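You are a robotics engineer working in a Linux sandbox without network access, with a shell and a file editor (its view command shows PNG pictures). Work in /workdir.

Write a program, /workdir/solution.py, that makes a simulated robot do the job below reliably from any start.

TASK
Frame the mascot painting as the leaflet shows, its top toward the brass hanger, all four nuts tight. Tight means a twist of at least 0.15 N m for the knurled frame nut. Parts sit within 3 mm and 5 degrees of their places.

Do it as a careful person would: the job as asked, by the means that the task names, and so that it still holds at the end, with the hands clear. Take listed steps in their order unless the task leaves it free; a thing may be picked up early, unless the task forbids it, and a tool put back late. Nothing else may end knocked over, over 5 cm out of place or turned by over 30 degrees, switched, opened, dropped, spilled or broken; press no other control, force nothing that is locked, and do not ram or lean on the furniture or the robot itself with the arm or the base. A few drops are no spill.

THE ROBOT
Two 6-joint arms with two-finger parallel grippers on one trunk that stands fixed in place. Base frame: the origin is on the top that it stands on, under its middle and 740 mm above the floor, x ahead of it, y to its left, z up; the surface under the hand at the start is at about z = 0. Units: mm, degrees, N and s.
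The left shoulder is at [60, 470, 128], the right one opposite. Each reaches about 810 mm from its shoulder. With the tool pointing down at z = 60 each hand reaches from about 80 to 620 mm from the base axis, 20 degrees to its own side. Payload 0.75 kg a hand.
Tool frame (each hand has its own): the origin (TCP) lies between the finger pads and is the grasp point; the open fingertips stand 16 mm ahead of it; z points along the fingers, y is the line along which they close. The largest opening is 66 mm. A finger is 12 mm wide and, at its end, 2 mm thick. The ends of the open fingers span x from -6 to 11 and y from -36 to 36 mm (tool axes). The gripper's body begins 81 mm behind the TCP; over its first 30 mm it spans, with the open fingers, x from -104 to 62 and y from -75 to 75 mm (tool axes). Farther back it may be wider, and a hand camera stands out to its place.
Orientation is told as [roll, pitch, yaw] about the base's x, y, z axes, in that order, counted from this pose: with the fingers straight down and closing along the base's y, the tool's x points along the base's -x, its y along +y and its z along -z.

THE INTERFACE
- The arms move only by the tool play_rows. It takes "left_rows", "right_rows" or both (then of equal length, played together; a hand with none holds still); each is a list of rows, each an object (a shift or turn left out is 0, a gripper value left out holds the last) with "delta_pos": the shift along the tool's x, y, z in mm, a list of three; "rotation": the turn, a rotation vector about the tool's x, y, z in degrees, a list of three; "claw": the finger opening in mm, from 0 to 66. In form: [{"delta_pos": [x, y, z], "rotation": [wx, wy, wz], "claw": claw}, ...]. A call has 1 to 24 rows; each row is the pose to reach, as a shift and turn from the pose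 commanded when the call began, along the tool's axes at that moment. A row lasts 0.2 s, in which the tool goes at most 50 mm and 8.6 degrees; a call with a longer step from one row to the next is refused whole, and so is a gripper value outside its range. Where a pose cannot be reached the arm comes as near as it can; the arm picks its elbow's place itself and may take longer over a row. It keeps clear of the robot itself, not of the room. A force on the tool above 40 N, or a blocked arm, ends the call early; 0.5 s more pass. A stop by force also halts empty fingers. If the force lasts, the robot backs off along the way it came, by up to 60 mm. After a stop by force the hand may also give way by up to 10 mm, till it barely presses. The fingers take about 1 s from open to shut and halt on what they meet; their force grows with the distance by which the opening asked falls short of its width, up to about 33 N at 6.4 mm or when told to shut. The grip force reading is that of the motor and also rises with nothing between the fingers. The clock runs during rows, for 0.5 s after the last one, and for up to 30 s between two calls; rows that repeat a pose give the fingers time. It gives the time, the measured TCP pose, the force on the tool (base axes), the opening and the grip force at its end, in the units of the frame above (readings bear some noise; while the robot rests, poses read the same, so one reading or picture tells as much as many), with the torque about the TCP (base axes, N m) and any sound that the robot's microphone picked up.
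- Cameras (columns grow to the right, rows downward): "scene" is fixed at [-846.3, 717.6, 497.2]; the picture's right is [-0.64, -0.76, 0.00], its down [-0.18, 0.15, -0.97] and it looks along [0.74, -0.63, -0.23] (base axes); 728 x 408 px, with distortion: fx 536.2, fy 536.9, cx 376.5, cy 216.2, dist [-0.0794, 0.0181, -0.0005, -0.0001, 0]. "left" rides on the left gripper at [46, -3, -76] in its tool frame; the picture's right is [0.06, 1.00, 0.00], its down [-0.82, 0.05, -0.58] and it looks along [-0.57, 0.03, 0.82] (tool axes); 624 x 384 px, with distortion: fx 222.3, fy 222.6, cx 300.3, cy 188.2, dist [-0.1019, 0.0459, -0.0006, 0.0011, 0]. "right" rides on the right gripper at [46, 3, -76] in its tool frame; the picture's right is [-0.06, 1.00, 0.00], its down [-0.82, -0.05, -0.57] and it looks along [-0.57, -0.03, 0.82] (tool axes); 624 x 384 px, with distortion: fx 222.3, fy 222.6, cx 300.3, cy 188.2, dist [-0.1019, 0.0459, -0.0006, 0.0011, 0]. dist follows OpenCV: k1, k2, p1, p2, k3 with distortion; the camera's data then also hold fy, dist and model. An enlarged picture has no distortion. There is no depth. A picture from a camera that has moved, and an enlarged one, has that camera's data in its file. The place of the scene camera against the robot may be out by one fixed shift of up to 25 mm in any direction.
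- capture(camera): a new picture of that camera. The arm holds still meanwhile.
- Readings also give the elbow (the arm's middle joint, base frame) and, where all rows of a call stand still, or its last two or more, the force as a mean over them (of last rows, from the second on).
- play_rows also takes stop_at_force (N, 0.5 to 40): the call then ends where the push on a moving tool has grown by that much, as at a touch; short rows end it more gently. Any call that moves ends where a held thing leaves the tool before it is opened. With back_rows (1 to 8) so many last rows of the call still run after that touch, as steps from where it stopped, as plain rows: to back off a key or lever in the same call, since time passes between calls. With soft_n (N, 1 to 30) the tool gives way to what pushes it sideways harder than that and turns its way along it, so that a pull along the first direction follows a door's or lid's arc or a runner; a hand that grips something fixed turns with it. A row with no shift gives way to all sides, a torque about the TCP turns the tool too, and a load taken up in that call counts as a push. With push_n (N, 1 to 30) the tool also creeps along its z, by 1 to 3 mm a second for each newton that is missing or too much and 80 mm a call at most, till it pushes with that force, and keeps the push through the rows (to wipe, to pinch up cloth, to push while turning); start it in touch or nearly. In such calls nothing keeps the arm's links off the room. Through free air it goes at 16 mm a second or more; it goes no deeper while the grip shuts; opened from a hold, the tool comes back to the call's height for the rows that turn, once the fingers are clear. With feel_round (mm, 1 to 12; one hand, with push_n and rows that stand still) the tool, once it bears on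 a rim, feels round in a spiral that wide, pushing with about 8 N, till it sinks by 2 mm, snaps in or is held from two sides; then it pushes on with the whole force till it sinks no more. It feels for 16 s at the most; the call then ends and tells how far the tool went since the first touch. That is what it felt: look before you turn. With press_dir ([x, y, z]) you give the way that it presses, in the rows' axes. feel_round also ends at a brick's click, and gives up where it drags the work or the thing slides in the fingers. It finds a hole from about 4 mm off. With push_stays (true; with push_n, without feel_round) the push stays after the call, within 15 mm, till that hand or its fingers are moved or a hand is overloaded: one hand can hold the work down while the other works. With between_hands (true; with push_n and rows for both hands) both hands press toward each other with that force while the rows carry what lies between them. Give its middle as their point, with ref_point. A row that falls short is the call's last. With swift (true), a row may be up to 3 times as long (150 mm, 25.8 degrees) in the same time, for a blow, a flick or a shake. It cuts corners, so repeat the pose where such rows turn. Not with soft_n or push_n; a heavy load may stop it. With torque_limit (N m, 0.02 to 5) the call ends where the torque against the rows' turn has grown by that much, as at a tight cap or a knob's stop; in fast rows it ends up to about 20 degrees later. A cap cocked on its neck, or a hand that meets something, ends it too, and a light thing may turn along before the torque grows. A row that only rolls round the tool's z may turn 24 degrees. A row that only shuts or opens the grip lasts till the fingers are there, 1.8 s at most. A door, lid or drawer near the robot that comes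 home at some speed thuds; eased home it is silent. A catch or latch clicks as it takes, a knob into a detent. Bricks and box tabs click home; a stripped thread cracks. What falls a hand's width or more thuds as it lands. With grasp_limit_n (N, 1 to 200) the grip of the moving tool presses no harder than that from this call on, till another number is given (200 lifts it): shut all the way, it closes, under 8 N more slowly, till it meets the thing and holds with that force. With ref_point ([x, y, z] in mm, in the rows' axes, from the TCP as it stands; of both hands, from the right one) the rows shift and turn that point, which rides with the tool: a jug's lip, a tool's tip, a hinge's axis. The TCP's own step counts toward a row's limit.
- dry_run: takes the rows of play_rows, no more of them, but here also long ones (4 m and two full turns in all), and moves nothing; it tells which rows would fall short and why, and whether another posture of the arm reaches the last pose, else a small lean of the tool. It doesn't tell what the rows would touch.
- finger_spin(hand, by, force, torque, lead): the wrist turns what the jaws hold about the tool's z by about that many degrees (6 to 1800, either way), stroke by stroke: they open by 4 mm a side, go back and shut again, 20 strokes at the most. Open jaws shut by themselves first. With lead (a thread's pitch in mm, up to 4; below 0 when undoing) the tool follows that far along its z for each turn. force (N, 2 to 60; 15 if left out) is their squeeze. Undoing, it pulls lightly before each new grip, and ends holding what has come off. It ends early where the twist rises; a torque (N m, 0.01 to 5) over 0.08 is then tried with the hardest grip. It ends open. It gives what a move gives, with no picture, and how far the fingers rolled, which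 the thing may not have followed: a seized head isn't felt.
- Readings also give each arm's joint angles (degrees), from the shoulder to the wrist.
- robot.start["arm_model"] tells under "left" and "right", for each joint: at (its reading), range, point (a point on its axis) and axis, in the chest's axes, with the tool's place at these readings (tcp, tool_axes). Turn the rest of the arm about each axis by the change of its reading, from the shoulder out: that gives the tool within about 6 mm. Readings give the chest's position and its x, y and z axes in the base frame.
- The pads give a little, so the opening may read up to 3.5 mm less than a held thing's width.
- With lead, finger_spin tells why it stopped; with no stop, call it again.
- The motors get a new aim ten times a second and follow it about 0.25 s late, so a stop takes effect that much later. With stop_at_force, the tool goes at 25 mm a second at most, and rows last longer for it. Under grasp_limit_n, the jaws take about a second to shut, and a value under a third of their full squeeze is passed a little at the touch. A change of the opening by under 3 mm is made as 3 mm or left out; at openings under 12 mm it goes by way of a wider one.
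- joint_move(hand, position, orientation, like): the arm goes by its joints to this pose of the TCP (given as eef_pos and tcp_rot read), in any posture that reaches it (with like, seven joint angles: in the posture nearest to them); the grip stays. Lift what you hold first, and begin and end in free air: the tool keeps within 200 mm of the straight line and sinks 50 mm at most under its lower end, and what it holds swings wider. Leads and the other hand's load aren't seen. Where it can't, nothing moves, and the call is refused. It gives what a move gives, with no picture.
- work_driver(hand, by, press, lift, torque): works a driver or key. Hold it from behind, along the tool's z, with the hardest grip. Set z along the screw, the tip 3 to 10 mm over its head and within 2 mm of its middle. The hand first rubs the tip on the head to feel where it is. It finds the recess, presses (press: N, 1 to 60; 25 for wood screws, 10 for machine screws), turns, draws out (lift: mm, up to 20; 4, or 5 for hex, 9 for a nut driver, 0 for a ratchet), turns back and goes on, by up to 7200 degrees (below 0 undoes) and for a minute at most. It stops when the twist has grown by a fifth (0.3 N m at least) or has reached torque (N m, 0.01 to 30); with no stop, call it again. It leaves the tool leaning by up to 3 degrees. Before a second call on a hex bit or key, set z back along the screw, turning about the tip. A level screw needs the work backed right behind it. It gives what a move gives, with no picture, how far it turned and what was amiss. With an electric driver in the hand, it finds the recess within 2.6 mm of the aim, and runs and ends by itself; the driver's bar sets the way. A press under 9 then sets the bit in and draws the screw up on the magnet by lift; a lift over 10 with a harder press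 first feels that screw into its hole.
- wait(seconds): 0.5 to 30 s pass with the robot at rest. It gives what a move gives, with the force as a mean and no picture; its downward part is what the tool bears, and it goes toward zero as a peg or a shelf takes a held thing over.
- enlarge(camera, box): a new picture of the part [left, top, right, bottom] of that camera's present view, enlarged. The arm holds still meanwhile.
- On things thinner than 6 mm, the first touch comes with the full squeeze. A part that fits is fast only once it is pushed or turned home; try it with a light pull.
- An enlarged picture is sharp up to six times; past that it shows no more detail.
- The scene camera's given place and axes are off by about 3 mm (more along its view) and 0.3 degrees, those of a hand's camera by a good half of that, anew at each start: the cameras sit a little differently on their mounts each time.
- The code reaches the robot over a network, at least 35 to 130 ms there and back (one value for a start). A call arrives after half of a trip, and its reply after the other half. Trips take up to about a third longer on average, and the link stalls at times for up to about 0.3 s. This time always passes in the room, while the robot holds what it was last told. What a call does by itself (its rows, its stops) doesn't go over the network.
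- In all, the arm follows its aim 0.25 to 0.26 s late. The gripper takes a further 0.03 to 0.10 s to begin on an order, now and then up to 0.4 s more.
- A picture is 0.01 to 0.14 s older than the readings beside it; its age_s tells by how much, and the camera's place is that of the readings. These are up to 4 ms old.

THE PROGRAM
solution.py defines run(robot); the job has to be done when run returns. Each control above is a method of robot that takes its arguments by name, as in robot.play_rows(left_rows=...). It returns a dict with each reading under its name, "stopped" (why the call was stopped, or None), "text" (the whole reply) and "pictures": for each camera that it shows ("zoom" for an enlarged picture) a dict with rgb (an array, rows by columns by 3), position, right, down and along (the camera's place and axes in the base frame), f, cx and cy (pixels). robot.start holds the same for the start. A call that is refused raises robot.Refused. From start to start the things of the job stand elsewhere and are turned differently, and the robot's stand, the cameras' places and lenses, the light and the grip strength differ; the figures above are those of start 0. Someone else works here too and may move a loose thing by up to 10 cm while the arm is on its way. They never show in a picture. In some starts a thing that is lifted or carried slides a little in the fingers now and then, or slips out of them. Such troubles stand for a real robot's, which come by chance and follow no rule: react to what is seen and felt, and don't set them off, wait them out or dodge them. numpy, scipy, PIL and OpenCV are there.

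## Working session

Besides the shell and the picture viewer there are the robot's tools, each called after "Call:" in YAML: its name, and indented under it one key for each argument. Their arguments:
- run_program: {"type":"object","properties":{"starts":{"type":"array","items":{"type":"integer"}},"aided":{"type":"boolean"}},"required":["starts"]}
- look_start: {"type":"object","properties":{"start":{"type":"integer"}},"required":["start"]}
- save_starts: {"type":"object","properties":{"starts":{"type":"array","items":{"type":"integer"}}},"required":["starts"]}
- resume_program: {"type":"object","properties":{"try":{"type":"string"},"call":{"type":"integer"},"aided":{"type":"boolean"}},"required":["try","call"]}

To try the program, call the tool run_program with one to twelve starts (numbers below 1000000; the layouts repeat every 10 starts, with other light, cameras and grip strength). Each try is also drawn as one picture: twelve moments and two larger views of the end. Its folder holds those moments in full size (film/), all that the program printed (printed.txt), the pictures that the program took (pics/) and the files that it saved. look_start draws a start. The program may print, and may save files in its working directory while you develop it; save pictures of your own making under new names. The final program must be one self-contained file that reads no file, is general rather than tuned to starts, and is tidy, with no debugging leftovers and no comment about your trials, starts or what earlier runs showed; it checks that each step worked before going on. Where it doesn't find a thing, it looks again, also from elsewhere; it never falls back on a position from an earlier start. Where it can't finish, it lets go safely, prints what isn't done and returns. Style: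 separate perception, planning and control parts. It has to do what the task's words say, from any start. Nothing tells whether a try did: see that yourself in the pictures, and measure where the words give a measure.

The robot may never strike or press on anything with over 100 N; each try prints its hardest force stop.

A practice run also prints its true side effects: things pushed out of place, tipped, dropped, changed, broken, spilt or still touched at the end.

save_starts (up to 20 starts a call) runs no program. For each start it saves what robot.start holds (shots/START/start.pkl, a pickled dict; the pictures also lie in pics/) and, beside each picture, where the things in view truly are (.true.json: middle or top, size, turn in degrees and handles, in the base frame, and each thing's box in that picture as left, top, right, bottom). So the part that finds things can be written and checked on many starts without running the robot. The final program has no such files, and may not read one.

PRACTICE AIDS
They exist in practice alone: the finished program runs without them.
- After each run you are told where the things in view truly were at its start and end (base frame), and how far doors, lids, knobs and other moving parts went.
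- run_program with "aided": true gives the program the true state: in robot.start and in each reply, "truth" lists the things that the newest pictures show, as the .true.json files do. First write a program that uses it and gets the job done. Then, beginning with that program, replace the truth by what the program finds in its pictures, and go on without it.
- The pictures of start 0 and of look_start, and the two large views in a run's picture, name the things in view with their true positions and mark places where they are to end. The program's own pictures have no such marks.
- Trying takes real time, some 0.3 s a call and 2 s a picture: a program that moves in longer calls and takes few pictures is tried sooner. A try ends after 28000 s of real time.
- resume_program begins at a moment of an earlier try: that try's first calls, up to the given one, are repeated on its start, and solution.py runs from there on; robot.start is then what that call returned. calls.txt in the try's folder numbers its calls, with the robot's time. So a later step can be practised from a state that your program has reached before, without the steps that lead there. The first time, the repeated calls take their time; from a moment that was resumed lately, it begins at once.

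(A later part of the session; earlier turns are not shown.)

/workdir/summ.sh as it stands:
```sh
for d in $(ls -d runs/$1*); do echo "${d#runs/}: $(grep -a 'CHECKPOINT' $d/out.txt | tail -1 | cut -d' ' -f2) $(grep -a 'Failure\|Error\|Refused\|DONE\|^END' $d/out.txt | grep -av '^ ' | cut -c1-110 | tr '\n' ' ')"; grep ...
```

Call:
run_program:
  starts: [104,112,113,114,115,116,117,118,119,120,121,128]
  aided: true

```text
start 104: the program ran to its end; ended at 1383 s after 835 calls; force stops 0; side effects: none; picture: runs/050_start104/film.png
truly, at the start (base frame, mm): mascot painting middle [177.0, 211.0, 86.0], turned -9.0 degrees; cream window mount middle [193.0, 306.0, 86.0], turned -9.0 degrees; clear acrylic pane middle [185.0, 258.0, 86.0], turned -9.0 degrees; red picture frame middle [215.0, -186.0, 6.0], turned -70.0 degrees; knurled frame nut middle [76.0, -179.0, 7.0], turned -96.0 degrees; knurled frame nut middle [-2.0, -222.0, 7.0], turned -123.0 degrees; knurled frame nut middle [133.0, -340.0, 7.0], turned -87.0 degrees; frame back panel middle [174.0, 50.0, 61.0], turned -90.0 degrees; leaflet middle [452.0, 186.0, 133.0], turned -76.0 degrees; slotted sheet stand middle [185.0, 257.0, 13.0], turned -99.0 degrees
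truly, at the end (base frame, mm): mascot painting middle [159.0, 49.0, 53.0], turned -90.0 degrees; cream window mount middle [159.0, 49.0, 56.0], turned -90.0 degrees; clear acrylic pane middle [159.0, 48.0, 59.0], turned -90.0 degrees; red picture frame middle [160.0, 50.0, 66.0], turned -90.0 degrees; knurled frame nut middle [93.0, -37.0, 79.0], turned -3.0 degrees; knurled frame nut middle [93.0, 135.0, 79.0], turned 45.0 degrees; knurled frame nut middle [225.0, 136.0, 79.0], turned 62.0 degrees; knurled frame nut middle [225.0, -36.0, 79.0], turned 67.0 degrees; frame back panel middle [173.0, 49.0, 61.0], turned -90.0 degrees; slotted sheet stand middle [185.0, 258.0, 13.0], turned -99.0 degrees; leaflet middle [452.0, 186.0, 133.0], turned -76.0 degrees

start 112: the program ran to its end; ended at 1361 s after 818 calls; force stops 0; side effects: none; picture: runs/050_start112/film.png
truly, at the start (base frame, mm): mascot painting middle [177.0, 158.0, 86.0], turned 13.0 degrees; cream window mount middle [155.0, 252.0, 86.0], turned 13.0 degrees; clear acrylic pane middle [166.0, 205.0, 86.0], turned 13.0 degrees; red picture frame middle [195.0, -246.0, 6.0], turned -82.0 degrees; knurled frame nut middle [-4.0, -157.0, 7.0], turned -123.0 degrees; knurled frame nut middle [62.0, -271.0, 7.0], turned -107.0 degrees; knurled frame nut middle [-3.0, -218.0, 7.0], turned -82.0 degrees; knurled frame nut middle [74.0, -351.0, 7.0], turned -85.0 degrees; leaflet middle [468.0, -86.0, 133.0], turned -101.0 degrees; frame back panel middle [174.0, -50.0, 61.0], turned -90.0 degrees; slotted sheet stand middle [166.0, 203.0, 13.0], turned -77.0 degrees
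truly, at the end (base frame, mm): mascot painting middle [160.0, -50.0, 53.0], turned -90.0 degrees; cream window mount middle [160.0, -50.0, 56.0], turned -90.0 degrees; clear acrylic pane middle [160.0, -50.0, 59.0], turned -90.0 degrees; red picture frame middle [161.0, -50.0, 66.0], turned -90.0 degrees; knurled frame nut middle [94.0, 35.0, 79.0], turned 36.0 degrees; knurled frame nut middle [226.0, 36.0, 79.0], turned 105.0 degrees; knurled frame nut middle [95.0, -137.0, 79.0], turned 152.0 degrees; knurled frame nut middle [227.0, -136.0, 79.0], turned -40.0 degrees; frame back panel middle [175.0, -50.0, 61.0], turned -90.0 degrees; slotted sheet stand middle [166.0, 206.0, 13.0], turned -77.0 degrees; leaflet middle [468.0, -86.0, 133.0], turned -101.0 degrees

start 113: the program ran to its end; ended at 377 s after 240 calls; force stops 0; side effects: none; picture: runs/050_start113/film.png
truly, at the start (base frame, mm): mascot painting middle [212.0, 262.0, 86.0], turned 25.0 degrees; cream window mount middle [171.0, 349.0, 86.0], turned 25.0 degrees; clear acrylic pane middle [191.0, 306.0, 86.0], turned 25.0 degrees; red picture frame middle [189.0, -243.0, 6.0], turned -87.0 degrees; knurled frame nut middle [71.0, -100.0, 7.0], turned -61.0 degrees; knurled frame nut middle [40.0, -156.0, 7.0], turned -55.0 degrees; knurled frame nut middle [7.0, -242.0, 7.0], turned -106.0 degrees; knurled frame nut middle [63.0, -269.0, 7.0], turned -107.0 degrees; slotted sheet stand middle [192.0, 304.0, 13.0], turned -65.0 degrees; frame back panel middle [174.0, 50.0, 61.0], turned -90.0 degrees; leaflet middle [480.0, 4.0, 133.0], turned -83.0 degrees
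truly, at the end (base frame, mm): mascot painting middle [160.0, 49.0, 54.0], turned -89.0 degrees; cream window mount middle [160.0, 49.0, 56.0], turned -89.0 degrees; clear acrylic pane middle [298.0, 395.0, 18.0], turned 38.0 degrees; red picture frame middle [197.0, -254.0, 6.0], turned -80.0 degrees; knurled frame nut middle [71.0, -100.0, 7.0], turned -61.0 degrees; knurled frame nut middle [40.0, -156.0, 7.0], turned -55.0 degrees; knurled frame nut middle [7.0, -242.0, 7.0], turned -106.0 degrees; knurled frame nut middle [63.0, -269.0, 7.0], turned -107.0 degrees; slotted sheet stand middle [194.0, 304.0, 13.0], turned -66.0 degrees; frame back panel middle [175.0, 50.0, 61.0], turned -89.0 degrees; leaflet middle [480.0, 4.0, 133.0], turned -83.0 degrees

start 114: the program ran to its end; ended at 1612 s after 1015 calls; force stops 0; side effects: none; picture: runs/050_start114/film.png
truly, at the start (base frame, mm): mascot painting middle [177.0, 211.0, 86.0], turned -9.0 degrees; cream window mount middle [193.0, 306.0, 86.0], turned -9.0 degrees; clear acrylic pane middle [185.0, 259.0, 86.0], turned -9.0 degrees; red picture frame middle [215.0, -186.0, 6.0], turned -70.0 degrees; knurled frame nut middle [56.0, -112.0, 7.0], turned -102.0 degrees; knurled frame nut middle [76.0, -179.0, 7.0], turned -96.0 degrees; knurled frame nut middle [-2.0, -222.0, 7.0], turned -123.0 degrees; knurled frame nut middle [133.0, -340.0, 7.0], turned -87.0 degrees; leaflet middle [452.0, 186.0, 133.0], turned -76.0 degrees; frame back panel middle [174.0, 50.0, 61.0], turned -90.0 degrees; slotted sheet stand middle [185.0, 257.0, 13.0], turned -99.0 degrees
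truly, at the end (base frame, mm): mascot painting middle [161.0, 49.0, 53.0], turned -90.0 degrees; cream window mount middle [161.0, 49.0, 56.0], turned -90.0 degrees; clear acrylic pane middle [161.0, 49.0, 59.0], turned -90.0 degrees; red picture frame middle [161.0, 50.0, 66.0], turned -90.0 degrees; knurled frame nut middle [226.0, -37.0, 79.0], turned 95.0 degrees; knurled frame nut middle [95.0, 136.0, 79.0], turned 128.0 degrees; knurled frame nut middle [94.0, -36.0, 79.0], turned -9.0 degrees; knurled frame nut middle [227.0, 135.0, 79.0], turned 51.0 degrees; frame back panel middle [175.0, 49.0, 61.0], turned -90.0 degrees; slotted sheet stand middle [185.0, 258.0, 13.0], turned -99.0 degrees; leaflet middle [452.0, 186.0, 133.0], turned -76.0 degrees

start 115: the program ran to its end; ended at 1400 s after 866 calls; force stops 0; side effects: none; picture: runs/050_start115/film.png
truly, at the start (base frame, mm): mascot painting middle [230.0, 214.0, 86.0], turned 17.0 degrees; cream window mount middle [202.0, 306.0, 86.0], turned 17.0 degrees; clear acrylic pane middle [216.0, 260.0, 86.0], turned 17.0 degrees; red picture frame middle [214.0, -181.0, 6.0], turned -77.0 degrees; knurled frame nut middle [74.0, -52.0, 7.0], turned -125.0 degrees; knurled frame nut middle [-31.0, -121.0, 7.0], turned -102.0 degrees; knurled frame nut middle [19.0, -174.0, 7.0], turned -125.0 degrees; knurled frame nut middle [45.0, -287.0, 7.0], turned -55.0 degrees; slotted sheet stand middle [217.0, 258.0, 13.0], turned -73.0 degrees; leaflet middle [475.0, 42.0, 133.0], turned -96.0 degrees
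truly, at the end (base frame, mm): mascot painting middle [160.0, 47.0, 53.0], turned -90.0 degrees; cream window mount middle [160.0, 47.0, 56.0], turned -90.0 degrees; clear acrylic pane middle [160.0, 47.0, 59.0], turned -90.0 degrees; red picture frame middle [160.0, 49.0, 66.0], turned -90.0 degrees; knurled frame nut middle [226.0, 134.0, 79.0], turned -30.0 degrees; knurled frame nut middle [94.0, -38.0, 79.0], turned -5.0 degrees; knurled frame nut middle [226.0, -38.0, 79.0], turned 89.0 degrees; knurled frame nut middle [94.0, 134.0, 79.0], turned 83.0 degrees; frame back panel middle [174.0, 48.0, 61.0], turned -90.0 degrees; slotted sheet stand middle [216.0, 260.0, 13.0], turned -73.0 degrees; leaflet middle [475.0, 42.0, 133.0], turned -96.0 degrees

start 116: the program ran to its end; ended at 1312 s after 810 calls; force stops 0; side effects: none; picture: runs/050_start116/film.png
truly, at the start (base frame, mm): mascot painting middle [107.0, 195.0, 86.0], turned -30.0 degrees; cream window mount middle [155.0, 278.0, 86.0], turned -30.0 degrees; clear acrylic pane middle [131.0, 236.0, 86.0], turned -30.0 degrees; red picture frame middle [270.0, -335.0, 6.0], turned -97.0 degrees; knurled frame nut middle [169.0, -161.0, 7.0], turned -65.0 degrees; knurled frame nut middle [67.0, -172.0, 7.0], turned -116.0 degrees; knurled frame nut middle [130.0, -314.0, 7.0], turned -96.0 degrees; knurled frame nut middle [137.0, -374.0, 7.0], turned -61.0 degrees; leaflet middle [403.0, 65.0, 133.0], turned -86.0 degrees; frame back panel middle [174.0, -50.0, 61.0], turned -90.0 degrees; slotted sheet stand middle [130.0, 235.0, 13.0], turned -120.0 degrees
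truly, at the end (base frame, mm): mascot painting middle [159.0, -51.0, 53.0], turned -90.0 degrees; cream window mount middle [159.0, -51.0, 56.0], turned -90.0 degrees; clear acrylic pane middle [160.0, -51.0, 59.0], turned -90.0 degrees; red picture frame middle [160.0, -51.0, 66.0], turned -90.0 degrees; knurled frame nut middle [94.0, 35.0, 79.0], turned 79.0 degrees; knurled frame nut middle [226.0, 36.0, 79.0], turned 55.0 degrees; knurled frame nut middle [94.0, -137.0, 79.0], turned 100.0 degrees; knurled frame nut middle [226.0, -136.0, 79.0], turned 7.0 degrees; frame back panel middle [174.0, -50.0, 61.0], turned -90.0 degrees; slotted sheet stand middle [134.0, 241.0, 13.0], turned -120.0 degrees; leaflet middle [403.0, 65.0, 133.0], turned -86.0 degrees

start 117: the program ran to its end; ended at 1341 s after 868 calls; force stops 0; side effects: none; picture: runs/050_start117/film.png
truly, at the start (base frame, mm): mascot painting middle [160.0, 207.0, 86.0], turned 31.0 degrees; cream window mount middle [111.0, 290.0, 86.0], turned 31.0 degrees; clear acrylic pane middle [135.0, 248.0, 86.0], turned 31.0 degrees; red picture frame middle [206.0, -265.0, 6.0], turned -93.0 degrees; knurled frame nut middle [80.0, -226.0, 7.0], turned -93.0 degrees; knurled frame nut middle [87.0, -294.0, 7.0], turned -60.0 degrees; knurled frame nut middle [-8.0, -341.0, 7.0], turned -111.0 degrees; leaflet middle [435.0, -65.0, 133.0], turned -84.0 degrees; frame back panel middle [174.0, -50.0, 61.0], turned -90.0 degrees; slotted sheet stand middle [136.0, 247.0, 13.0], turned -59.0 degrees
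truly, at the end (base frame, mm): mascot painting middle [162.0, -52.0, 53.0], turned -90.0 degrees; cream window mount middle [162.0, -52.0, 56.0], turned -90.0 degrees; clear acrylic pane middle [162.0, -51.0, 59.0], turned -90.0 degrees; red picture frame middle [162.0, -51.0, 66.0], turned -90.0 degrees; knurled frame nut middle [96.0, 34.0, 79.0], turned 85.0 degrees; knurled frame nut middle [97.0, -138.0, 79.0], turned 112.0 degrees; knurled frame nut middle [229.0, -137.0, 79.0], turned 108.0 degrees; knurled frame nut middle [-28.0, -297.0, 7.0], turned 165.0 degrees; slotted sheet stand middle [136.0, 248.0, 13.0], turned -59.0 degrees; frame back panel middle [177.0, -52.0, 61.0], turned -90.0 degrees

start 118: the program ran to its end; ended at 1034 s after 699 calls; force stops 0; side effects: none; picture: runs/050_start118/film.png
truly, at the start (base frame, mm): mascot painting middle [129.0, 222.0, 86.0], turned 5.0 degrees; cream window mount middle [121.0, 318.0, 86.0], turned 5.0 degrees; clear acrylic pane middle [125.0, 270.0, 86.0], turned 5.0 degrees; red picture frame middle [205.0, -176.0, 6.0], turned -87.0 degrees; knurled frame nut middle [76.0, -33.0, 7.0], turned -95.0 degrees; knurled frame nut middle [28.0, -83.0, 7.0], turned -82.0 degrees; knurled frame nut middle [13.0, -257.0, 7.0], turned -64.0 degrees; knurled frame nut middle [-7.0, -307.0, 7.0], turned -80.0 degrees; slotted sheet stand middle [125.0, 268.0, 13.0], turned -85.0 degrees
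truly, at the end (base frame, mm): mascot painting middle [156.0, 46.0, 54.0], turned -89.0 degrees; cream window mount middle [157.0, 46.0, 56.0], turned -89.0 degrees; clear acrylic pane middle [154.0, 98.0, 80.0], turned -90.0 degrees; red picture frame middle [156.0, 48.0, 63.0], turned -90.0 degrees; knurled frame nut middle [172.0, 24.0, 81.0], turned -148.0 degrees; knurled frame nut middle [138.0, 43.0, 83.0], turned -111.0 degrees; knurled frame nut middle [183.0, -10.0, 65.0], turned -14.0 degrees; knurled frame nut middle [92.0, -39.0, 76.0], turned 83.0 degrees; frame back panel middle [171.0, 47.0, 61.0], turned -90.0 degrees; slotted sheet stand middle [124.0, 274.0, 13.0], turned -86.0 degrees; leaflet middle [473.0, -22.0, 133.0], turned -108.0 degrees

start 119: the program ran to its end; ended at 1230 s after 784 calls; force stops 0; side effects: none; picture: runs/050_start119/film.png
truly, at the start (base frame, mm): mascot painting middle [189.0, 135.0, 86.0], turned -19.0 degrees; cream window mount middle [221.0, 226.0, 86.0], turned -19.0 degrees; clear acrylic pane middle [205.0, 180.0, 86.0], turned -19.0 degrees; red picture frame middle [193.0, -262.0, 6.0], turned -73.0 degrees; knurled frame nut middle [20.0, -136.0, 7.0], turned -84.0 degrees; knurled frame nut middle [-20.0, -219.0, 7.0], turned -76.0 degrees; knurled frame nut middle [-6.0, -345.0, 7.0], turned -96.0 degrees; knurled frame nut middle [45.0, -305.0, 7.0], turned -74.0 degrees; leaflet middle [494.0, -48.0, 133.0], turned -92.0 degrees; frame back panel middle [174.0, -50.0, 61.0], turned -90.0 degrees; slotted sheet stand middle [204.0, 179.0, 13.0], turned -109.0 degrees
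truly, at the end (base frame, mm): mascot painting middle [160.0, -50.0, 53.0], turned -90.0 degrees; cream window mount middle [160.0, -50.0, 56.0], turned -90.0 degrees; clear acrylic pane middle [160.0, -50.0, 59.0], turned -90.0 degrees; red picture frame middle [161.0, -49.0, 66.0], turned -90.0 degrees; knurled frame nut middle [227.0, -136.0, 79.0], turned 136.0 degrees; knurled frame nut middle [227.0, 36.0, 79.0], turned 153.0 degrees; knurled frame nut middle [95.0, -135.0, 79.0], turned 29.0 degrees; knurled frame nut middle [95.0, 37.0, 79.0], turned 132.0 degrees; frame back panel middle [175.0, -49.0, 61.0], turned -90.0 degrees; slotted sheet stand middle [205.0, 182.0, 13.0], turned -110.0 degrees; leaflet middle [494.0, -48.0, 133.0], turned -92.0 degrees

start 120: the program ran to its end; ended at 1472 s after 879 calls; force stops 0; side effects: none; picture: runs/050_start120/film.png
truly, at the start (base frame, mm): mascot painting middle [204.0, 187.0, 86.0], turned -6.0 degrees; cream window mount middle [214.0, 283.0, 86.0], turned -6.0 degrees; clear acrylic pane middle [209.0, 235.0, 86.0], turned -6.0 degrees; red picture frame middle [196.0, -274.0, 6.0], turned -99.0 degrees; knurled frame nut middle [46.0, -143.0, 7.0], turned -97.0 degrees; knurled frame nut middle [39.0, -243.0, 7.0], turned -65.0 degrees; knurled frame nut middle [43.0, -319.0, 7.0], turned -82.0 degrees; knurled frame nut middle [-24.0, -274.0, 7.0], turned -81.0 degrees; leaflet middle [424.0, -130.0, 133.0], turned -85.0 degrees; slotted sheet stand middle [209.0, 233.0, 13.0], turned -96.0 degrees; frame back panel middle [174.0, -50.0, 61.0], turned -90.0 degrees
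truly, at the end (base frame, mm): mascot painting middle [160.0, -51.0, 53.0], turned -90.0 degrees; cream window mount middle [160.0, -51.0, 56.0], turned -90.0 degrees; clear acrylic pane middle [160.0, -51.0, 59.0], turned -90.0 degrees; red picture frame middle [161.0, -50.0, 66.0], turned -90.0 degrees; knurled frame nut middle [94.0, 36.0, 79.0], turned 43.0 degrees; knurled frame nut middle [227.0, -136.0, 79.0], turned 137.0 degrees; knurled frame nut middle [226.0, 36.0, 79.0], turned 64.0 degrees; knurled frame nut middle [95.0, -136.0, 79.0], turned 145.0 degrees; frame back panel middle [174.0, -50.0, 61.0], turned -90.0 degrees; leaflet middle [424.0, -130.0, 133.0], turned -85.0 degrees; slotted sheet stand middle [209.0, 234.0, 13.0], turned -96.0 degrees

start 121: the program ran to its end; ended at 1432 s after 962 calls; force stops 0; side effects: none; picture: runs/050_start121/film.png
truly, at the start (base frame, mm): mascot painting middle [158.0, 199.0, 86.0], turned 6.0 degrees; cream window mount middle [148.0, 294.0, 86.0], turned 6.0 degrees; clear acrylic pane middle [153.0, 246.0, 86.0], turned 6.0 degrees; red picture frame middle [226.0, -225.0, 6.0], turned -84.0 degrees; knurled frame nut middle [82.0, -130.0, 7.0], turned -73.0 degrees; knurled frame nut middle [-6.0, -217.0, 7.0], turned -60.0 degrees; knurled frame nut middle [17.0, -325.0, 7.0], turned -55.0 degrees; slotted sheet stand middle [153.0, 245.0, 13.0], turned -84.0 degrees; frame back panel middle [174.0, 50.0, 61.0], turned -90.0 degrees
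truly, at the end (base frame, mm): mascot painting middle [158.0, 49.0, 53.0], turned -90.0 degrees; cream window mount middle [158.0, 49.0, 56.0], turned -90.0 degrees; clear acrylic pane middle [159.0, 49.0, 59.0], turned -90.0 degrees; red picture frame middle [159.0, 50.0, 66.0], turned -90.0 degrees; knurled frame nut middle [92.0, -36.0, 79.0], turned -13.0 degrees; knurled frame nut middle [224.0, -36.0, 79.0], turned 148.0 degrees; knurled frame nut middle [92.0, 136.0, 79.0], turned 80.0 degrees; knurled frame nut middle [224.0, 136.0, 79.0], turned -162.0 degrees; frame back panel middle [172.0, 50.0, 61.0], turned -90.0 degrees; leaflet middle [466.0, -65.0, 133.0], turned -81.0 degrees; slotted sheet stand middle [153.0, 248.0, 13.0], turned -84.0 degrees

start 128: the program ran to its end; ended at 1802 s after 1197 calls; force stops 0; side effects: none; picture: runs/050_start128/film.png
truly, at the start (base frame, mm): mascot painting middle [129.0, 222.0, 86.0], turned 5.0 degrees; cream window mount middle [121.0, 318.0, 86.0], turned 5.0 degrees; clear acrylic pane middle [125.0, 270.0, 86.0], turned 5.0 degrees; red picture frame middle [205.0, -176.0, 6.0], turned -87.0 degrees; knurled frame nut middle [76.0, -33.0, 7.0], turned -95.0 degrees; knurled frame nut middle [28.0, -83.0, 7.0], turned -82.0 degrees; knurled frame nut middle [13.0, -257.0, 7.0], turned -64.0 degrees; knurled frame nut middle [-7.0, -307.0, 7.0], turned -80.0 degrees; slotted sheet stand middle [125.0, 268.0, 13.0], turned -85.0 degrees
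truly, at the end (base frame, mm): mascot painting middle [160.0, 49.0, 53.0], turned -90.0 degrees; cream window mount middle [159.0, 49.0, 56.0], turned -90.0 degrees; clear acrylic pane middle [159.0, 50.0, 59.0], turned -90.0 degrees; red picture frame middle [159.0, 50.0, 66.0], turned -90.0 degrees; knurled frame nut middle [93.0, 135.0, 79.0], turned -56.0 degrees; knurled frame nut middle [93.0, -37.0, 79.0], turned -6.0 degrees; knurled frame nut middle [225.0, -36.0, 79.0], turned 138.0 degrees; knurled frame nut middle [225.0, 136.0, 79.0], turned 136.0 degrees; frame back panel middle [173.0, 50.0, 61.0], turned -90.0 degrees; leaflet middle [473.0, -22.0, 133.0], turned -108.0 degrees; slotted sheet stand middle [124.0, 274.0, 13.0], turned -86.0 degrees
```

```bash
cd /workdir && sh summ.sh 050
```

```text
050_start104: tight4 DONE END t 1382.5 calls 835 views 185 cpu 50 
050_start112: tight4 DONE END t 1361.1 calls 818 views 200 cpu 47 
      1 lay_frame the right arm was stopped: the held thing left the tool; the commanded pose is now the measured one
050_start113: mount <run_path>.Failure: the fingers missed the pane END t 377.3 calls 240 views 70 cpu 16 
      1 fetch_sheet the left arm was stopped: the held thing left the tool; the commanded pose is now the measured one
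      4 fetch_sheet the fingers missed the pane
050_start114: tight4 DONE END t 1612.3 calls 1015 views 247 cpu 61 
      1 lay_frame the right arm was stopped: the held thing left the tool; the commanded pose is now the measured one
      1 fasten a nut is out of sight
      1 fasten the left arm was stopped: the held thing left the tool; the commanded pose is now the measured one
050_start115: tight4 DONE END t 1400.3 calls 866 views 217 cpu 57 
      2 fasten the right arm was stopped: out of reach
050_start116: tight4 DONE END t 1311.8 calls 810 views 196 cpu 44 
050_start117: tight3 <run_path>.Failure: a nut is out of sight END t 1340.6 calls 868 views 235 cpu 57 
      1 fasten the right arm was stopped: the held thing left the tool; the commanded pose is now the measured one
      8 fasten a nut is out of sight
050_start118: tight1 <run_path>.Failure: the nut isn't where it should be END t 1034.1 calls 699 views 189 cpu 73 
      8 fasten the nut isn't where it should be
050_start119: tight4 DONE END t 1230.3 calls 784 views 189 cpu 43 
050_start120: tight4 DONE END t 1471.5 calls 879 views 197 cpu 48 
050_start121: tight4 DONE END t 1431.6 calls 962 views 218 cpu 55 
050_start128: tight4 DONE END t 1802.3 calls 1197 views 316 cpu 75 
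      2 lay_frame the frame would not go over the studs
```

```bash
cd /workdir && grep -an "CHECKPOINT mount" runs/050_start118/out.txt; awk '/CHECKPOINT mount/{f=1} f{print} /CHECKPOINT framed/{exit}' runs/050_start118/out.txt | cut -c1-210 | tr -s ' '; sed -n 225,312p src/i_job.py
```

```text
56:CHECKPOINT mount call 166 t 262.6 views 50
CHECKPOINT mount call 166 t 262.6 views 50
stand 0.74 [128. 272.] 3.6
stand fit 54 0.99 [-2.29 -0.89 0.95]
stand fit 55 0.91 [ 0.07 0.31 -0.02]
at sheet l t279 p [125.3 273.7 152.4] dp [-0.2 0.5 -1.7] dq [ 0.08 0.32 0.1 -0.07 0.06 -0. ] F [ 1.5 -2.2 0. ] M [-0.07 0.01 -0.02] w 29.6
lifted l t286 p [124.7 273.8 377.2] dp [-0.7 0.7 -1.9] dq [-0.04 0.17 0.29 0.21 0.39 0.01] F [-0.1 2.2 -6.2] M [-0.07 -0.01 -0.09] w 2.6
taken r t305 p [201. -62.3 366.7] dp [ 1. -0. -0.6] dq [-0.02 -0.03 0.14 -0.22 -0.24 -0.04] F [1.7 1.5 0. ] M [ 0.04 -0.04 0.1 ] w 2.2
meeting [([201.0, 3.0, 307.0], -90.0, 90, [180.0, 434.0]), ([174.0, 50.0, 61.0], -90.0, 0, [40.0, 81.0])]
layer 56 0.68 [ 3.44 -0.91 -3.72 -1.22 -1.02 0.55] [[3.1, -46.5, 30.0], [1.6, -45.7, 19.5]]
stack 57 0.71 [-0.1 -1.23 1.62 -1.42 0.07 -0.02] studs 0.78 [ 0.24 0.29 -0. ]
layer 59 0.56 [ 4.4 -1.13 -5.24 -2.82 2.53 -1.98] [[2.5, 1.1, 13.8], [8.6, -4.2, 0.9]]
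layer 60 0.57 [ 0.28 -1.41 -2.19 -0.58 0.2 0.09] [[0.2, -0.9, 5.7], [-0.2, -0.7, 2.0]]
layer 61 0.58 [ 0.24 1.77 -5.09 -4.35 0.15 -0.19] [[-0.3, 0.7, -3.8], [-0.3, -0.7, -26.2]]
low r t332 p [155.2 -36.5 86.6] dp [-0.5 0.5 -0.9] dq [ 0.1 0.03 -0.07 0.02 -0.28 -0.03] F [ 0.9 1.5 -0.2] M [-0.2 0.01 0.02] w 2.2
layer 62 0.88 [-0.34 -0.06 -1.72 0.14 -0.24 0.11] [[-0.2, -0.3, -32.3], [-0.6, -0.2, -25.2]]
seat pane [-2.2 -1.64 -1.23 -1.79] [([170.0, -120.0, 50.0], -90.0, 22, [12.0, 89.0]), ([174.0, 50.0, 61.0], -90.0, 0, [40.0, 81.0])]
CHECKPOINT pane call 216 t 345.8 views 63
frame 66 0.61 [ 0.11 1.23 0.3 -0.21 -0.06 -0.68]
frame 67 0.76 [-0.39 0.13 1.3 -0.04 -0.07 -0.1 ]
at frame r t359 p [ 182.4 -253.9 18.4] dp [ 0.6 -0.1 -0.2] dq [-0.25 0.08 -0.04 0.2 -0.01 -0.16] F [-0.4 -1.3 -1.2] M [ 0.03 -0.03 0.06] w 45.6
locate 69 0.83 0.67 [-0.14 2.34 2.02] [-0.54 -0.55 2.03 0.08 0.44 -1.96] [174.8 50.33] [([174.0, 50.0, 61.0], -90.0)]
layer 70 0.92 [ 0.59 -1.04 -0.01 0.26 -0.43 0.24] [[-0.2, -49.1, 43.7], [-1.7, -48.1, 38.0]]
stack 71 0.57 [-0.69 1.25 0.85 0.05 0.08 -0.72] studs 0.59 [ 0.44 -0.41 0.21]
layer 73 0.9 [ 0.04 -0.06 0.03 -0. 0.01 -0.01] [[1.0, -0.3, 14.5], [1.3, -0.5, 15.2]]
layer 74 0.87 [-0.06 -0.02 0.12 -0.07 -0.07 -0. ] [[0.1, -0.0, 6.4], [0.2, -0.1, 4.2]]
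layer 75 0.91 [ 0.26 0.46 0.9 0.67 1.57 -0.19] [[-0.0, -0.5, -3.5], [0.3, -0.9, -12.1]]
low r t386 p [159.7 -35.2 93.4] dp [ 0.4 -0.5 -1.9] dq [-0.06 0.21 0.05 0.01 -0.01 -0.16] F [ 0.2 -2.6 -2.5] M [-0.13 -0.01 0.09] w 27.2
frame down r t389 p [159.3 -34. 79.2] dp [-0.1 0.7 -1.4] dq [ 0.09 0.39 -0.33 -0.15 0.24 -0.08] F [0.1 1.2 0. ] M [-0.26 0.08 0.07] w 27.2
layer 76 0.84 [-0.55 0.99 -2.16 0.3 -0.32 0.14] [[-0.3, 0.9, -24.3], [-0.7, 1.2, -22.7]]
seat frame [-2.98 -2.23 -1.35 -2.09] [([159.0, 51.0, 64.0], -90.0, 0, [58.0, 70.0])]
CHECKPOINT framed call 255 t 398.6 views 77
        trace("stand fit", view.number, stand.quality, step_between(near, stand.frame)[[0, 1, 5]])
        require(stand.quality > 0.4, "the stand isn't where it was")
        self.stand = stand.frame
        sheet = self.stand @ in_slot(self.slots[part] + 2)
        if part.colour is None:
            return sheet
        fit = fit_standing_sheet(view, part, sheet)
        trace("sheet fit", fit.quality, step_between(sheet, fit.frame))
        require(fit.quality > 0.5, f"the {part.name} isn't in its slot")
        return fit.frame

    def fetch_sheet(self, part):
        """The left hand draws a sheet out of the stand by its top edge, and hands it to the right one."""
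        arm, stand = self.left, self.find_stand()
        arm.travel(stand @ down_pose([-50, self.slots[part] * 0.8, 250]))
        sheet = self.sight_sheet(part, stand)
        arm.move(backed(sheet @ TOP_GRIP, 42))
        arm.settle(2.5)
        change = step_between(sheet, self.sight_sheet(part, self.stand))
        require(np.linalg.norm(change * [0, 0.5, 1, 2, 0, 0]) < 6, "the stand has been moved")
        grip = sheet @ pose(change[2] * UP) @ TOP_GRIP
        arm.move(grip, pace=8, claw=30)
        show(arm, "at sheet")
        require(arm.grip(0) > part.thickness / 3, f"the fingers missed the {part.name}")
        arm.move(backed(grip, 30), pace=4)
        arm.way_back = [backed(grip, height) for height in (225, 40, 2)]
        arm.move(arm.way_back[0], pace=25)
        show(arm, "lifted")
        self.hand_over(part)

    def hand_over(self, part):
        """The right hand takes the sheet by a short edge, so that it can lay it level."""
        left, right = self.left, self.right
        giving, taking = MEETING @ TOP_GRIP, MEETING @ SIDE_GRIP
        left.move(giving, pace=25)
        left.settle(3)
        right.travel(backed(taking, 65), claw=40)
        right.settle(3)
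        right.move(taking, pace=12)
        require(right.grip(0) > part.thickness / 3, f"the right hand missed the {part.name}")
        show(right, "taken")
        trace("meeting", [t for t in truth(self, part.name)])
        left.grip(30)
        right.way_back = [over_studs(self.panel, part, gap, 0) @ SIDE_GRIP for gap in (110, 2)]
        del self.slots[part]
        left.move(backed(giving, 75), pace=20)

    def thread_sheet(self, part):
        left, right = self.left, self.right
        left.move(self.over_panel(down_pose([10, 250, 340], -90)), claw=WIDE_OPEN)
        require(right.opening > part.thickness / 3, f"the {part.name} has slipped out of the hand")
        right.move(shifted(beside_studs(self.panel, part), [0, 20, 110]) @ SIDE_GRIP, pace=30)
        if self.setbacks:
            self.locate_panel(left, right.tool @ inverse(SIDE_GRIP))
        right.move(shifted(beside_studs(self.panel, part), 15 * UP) @ SIDE_GRIP, pace=30)
        left.move(self.over_panel(down_pose([0, 60, 230], -90)))
        self.thread_on(part, inverse(SIDE_GRIP))

    def release_sheet(self, part):
        """Lets the sheet slide down the studs, and draws the lower finger out from under it."""
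        right = self.right
        right.grip(13)
        tips = carry(right.goal, FINGERTIPS)
        tilted = swung(right.goal, tips, -6 * self.panel[:3, 0])
        right.move(tilted, shifted(swung(tilted, tips, 12 * UP), self.panel[:3, :3] @ [0, -42, 5]), pace=6)
        right.move(self.over_panel(tool_pose([0, -150, 170], [0, 1, -0.2], -X_AXIS)),
                   self.over_panel(tool_pose([30, -190, 230], [0, 1, -0.9], -X_AXIS)))
        right.park()
        self.check_seat(part)

    # ---- onto the studs ---------------------------------------------------------------

    def sight_layer(self, part, guess, reach=8, swing=4):
        view = self.left.zoom(carry(guess, rectangle(HALF + reach)))
        fit = fit_drooping_layer(view, part, guess, reach, swing)
        trace("layer", view.number, fit.quality, step_between(guess, fit.frame), stud_misses(self.panel, part, fit.frame)[[0, 2]].round(1).tolist())
        require(fit.quality > 0.45, f"the {part.name} isn't where it should be")
        return fit.frame

    def sight_studs(self, layer):
        """Finds the panel anew, by the part of it that a layer above leaves in sight."""
        view = without_layer(self.left.zoom(carry(self.panel, box(HALF + 15, 0, 40))), layer, 3)
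        stack = fit_stack(view, self.panel, self.uppermost)
        close = without_layer(self.left.zoom(carry(stack.frame, HOLES[2:] * [1.3, 1, 1] + [0, 0, 30])), layer, 3)
        studs = fit_studs([close], stack.frame, self.stack_level)
        trace("stack", view.number, stack.quality, step_between(self.panel, stack.frame), "studs", studs.quality, step_between(stack.frame, studs.frame)[[0, 1, 5]])
        require(stack.quality > 0.45 and studs.quality > 0.4, "the back panel isn't where it was")
        self.panel = studs.frame
```

View /workdir/runs/050_start113/film.png

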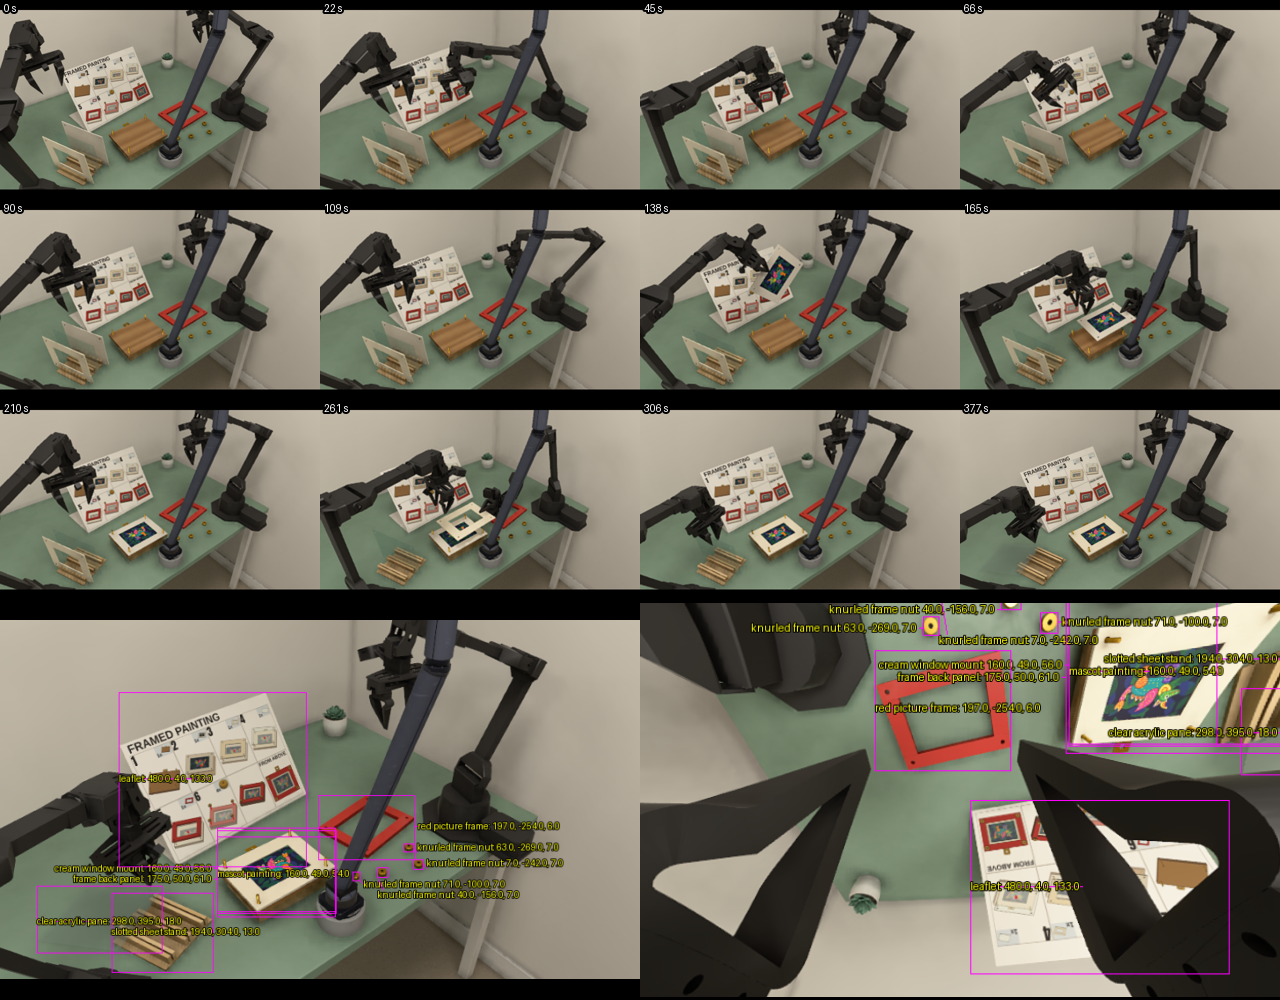

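```bash
cd /workdir && python3 vw.py 050_start118 3 520 56 59 60 61 62 69; cat vw.py | head -30; cat src/c_parts.py; sed -n 313,322p src/i_job.py
```

```text
exec(open('lib.py').read())
st,log,V=loadrun(sys.argv[1]); mont([V.file(int(i)) for i in sys.argv[4:]],'t.png',int(sys.argv[2]),int(sys.argv[3]))
# ======================================================================================
# The parts
# ======================================================================================
# A part's frame has its origin in its middle, x toward its top, y to its left, z out of its face.

HALF = np.array([80.0, 100.0])
HOLES = rectangle((66.0, 86.0))
HOLE_RADIUS, STUD_RADIUS = 4.0, 3.0
PANEL_MIDDLE, PANEL_TOP, STUD_TOP = 46.0, 52.0, 81.0
RISER_HALF = (68.0, 88.0)
NUT_RADIUS, NUT_FACE, NUT_BORE, NUT_HEIGHT = 10.85, 10.0, 3.3, 13.0
NUT_WIDTHS = (17.5, 23.0)
STAND_HALF, STAND_FLOOR, STAND_TOP = 70.0, 6.0, 26.0
SLOTS = (-48.0, 0.0, 48.0)
RAIL_FROM, RAIL_TO = 2.2, 10.2


class Plate:
    """A flat part: its thickness, its colour class, and half the size of its window or picture."""

    def __init__(self, name, thickness, colour, window=None, picture=None):
        self.name, self.thickness, self.colour = name, thickness, colour
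        self.window, self.picture = window, picture


PANEL = Plate("back panel", 12.0, "panel")
PAINTING = Plate("painting", 3.0, "pale", picture=(49.5, 67.0))
MOUNT = Plate("mount", 2.5, "pale", window=(44.0, 60.0))
PANE = Plate("pane", 3.0, None)
FRAME = Plate("frame", 12.0, "red", window=(52.0, 72.0))
SHEETS = (PAINTING, MOUNT, PANE)
LAYERS = SHEETS + (FRAME,)


def seat_height(part):
    """Height of a layer's underside in the finished stack."""
    return PANEL_TOP + sum(layer.thickness for layer in LAYERS[:LAYERS.index(part)])


def face_height(part):
    return PANEL_TOP if part is PANEL else seat_height(part) + part.thickness


def seat_of(panel, part):
    """Pose of a layer in the finished stack."""
    return levelled(panel, seat_height(part) + part.thickness / 2)


FRAME_BAR = HALF[1] - FRAME.window[1]
STACK_TOP = face_height(FRAME)
NUT_SEAT = STACK_TOP + NUT_HEIGHT / 2
STUD_TOPS = HOLES + (STUD_TOP - PANEL_MIDDLE) * UP


def in_slot(slot):
    """Pose of a sheet in the stand, whose x runs along the slots."""
    return tool_pose([0, slot, STAND_FLOOR + HALF[0]], -Y_AXIS, UP)



    def thread_on(self, part, held):
        """The right hand lowers a layer over the studs while the left camera watches.
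        `held` is about where the layer is in the tool's frame; gives where it truly is."""
        arm = self.right
        for attempt in range(4):
            if attempt % 2 == 0:
                if attempt:
                    arm.move(beside_studs(self.panel, part) @ inverse(held), pace=10)
                held = inverse(arm.tool) @ self.sight_layer(part, arm.tool @ held, 25, 16)
```

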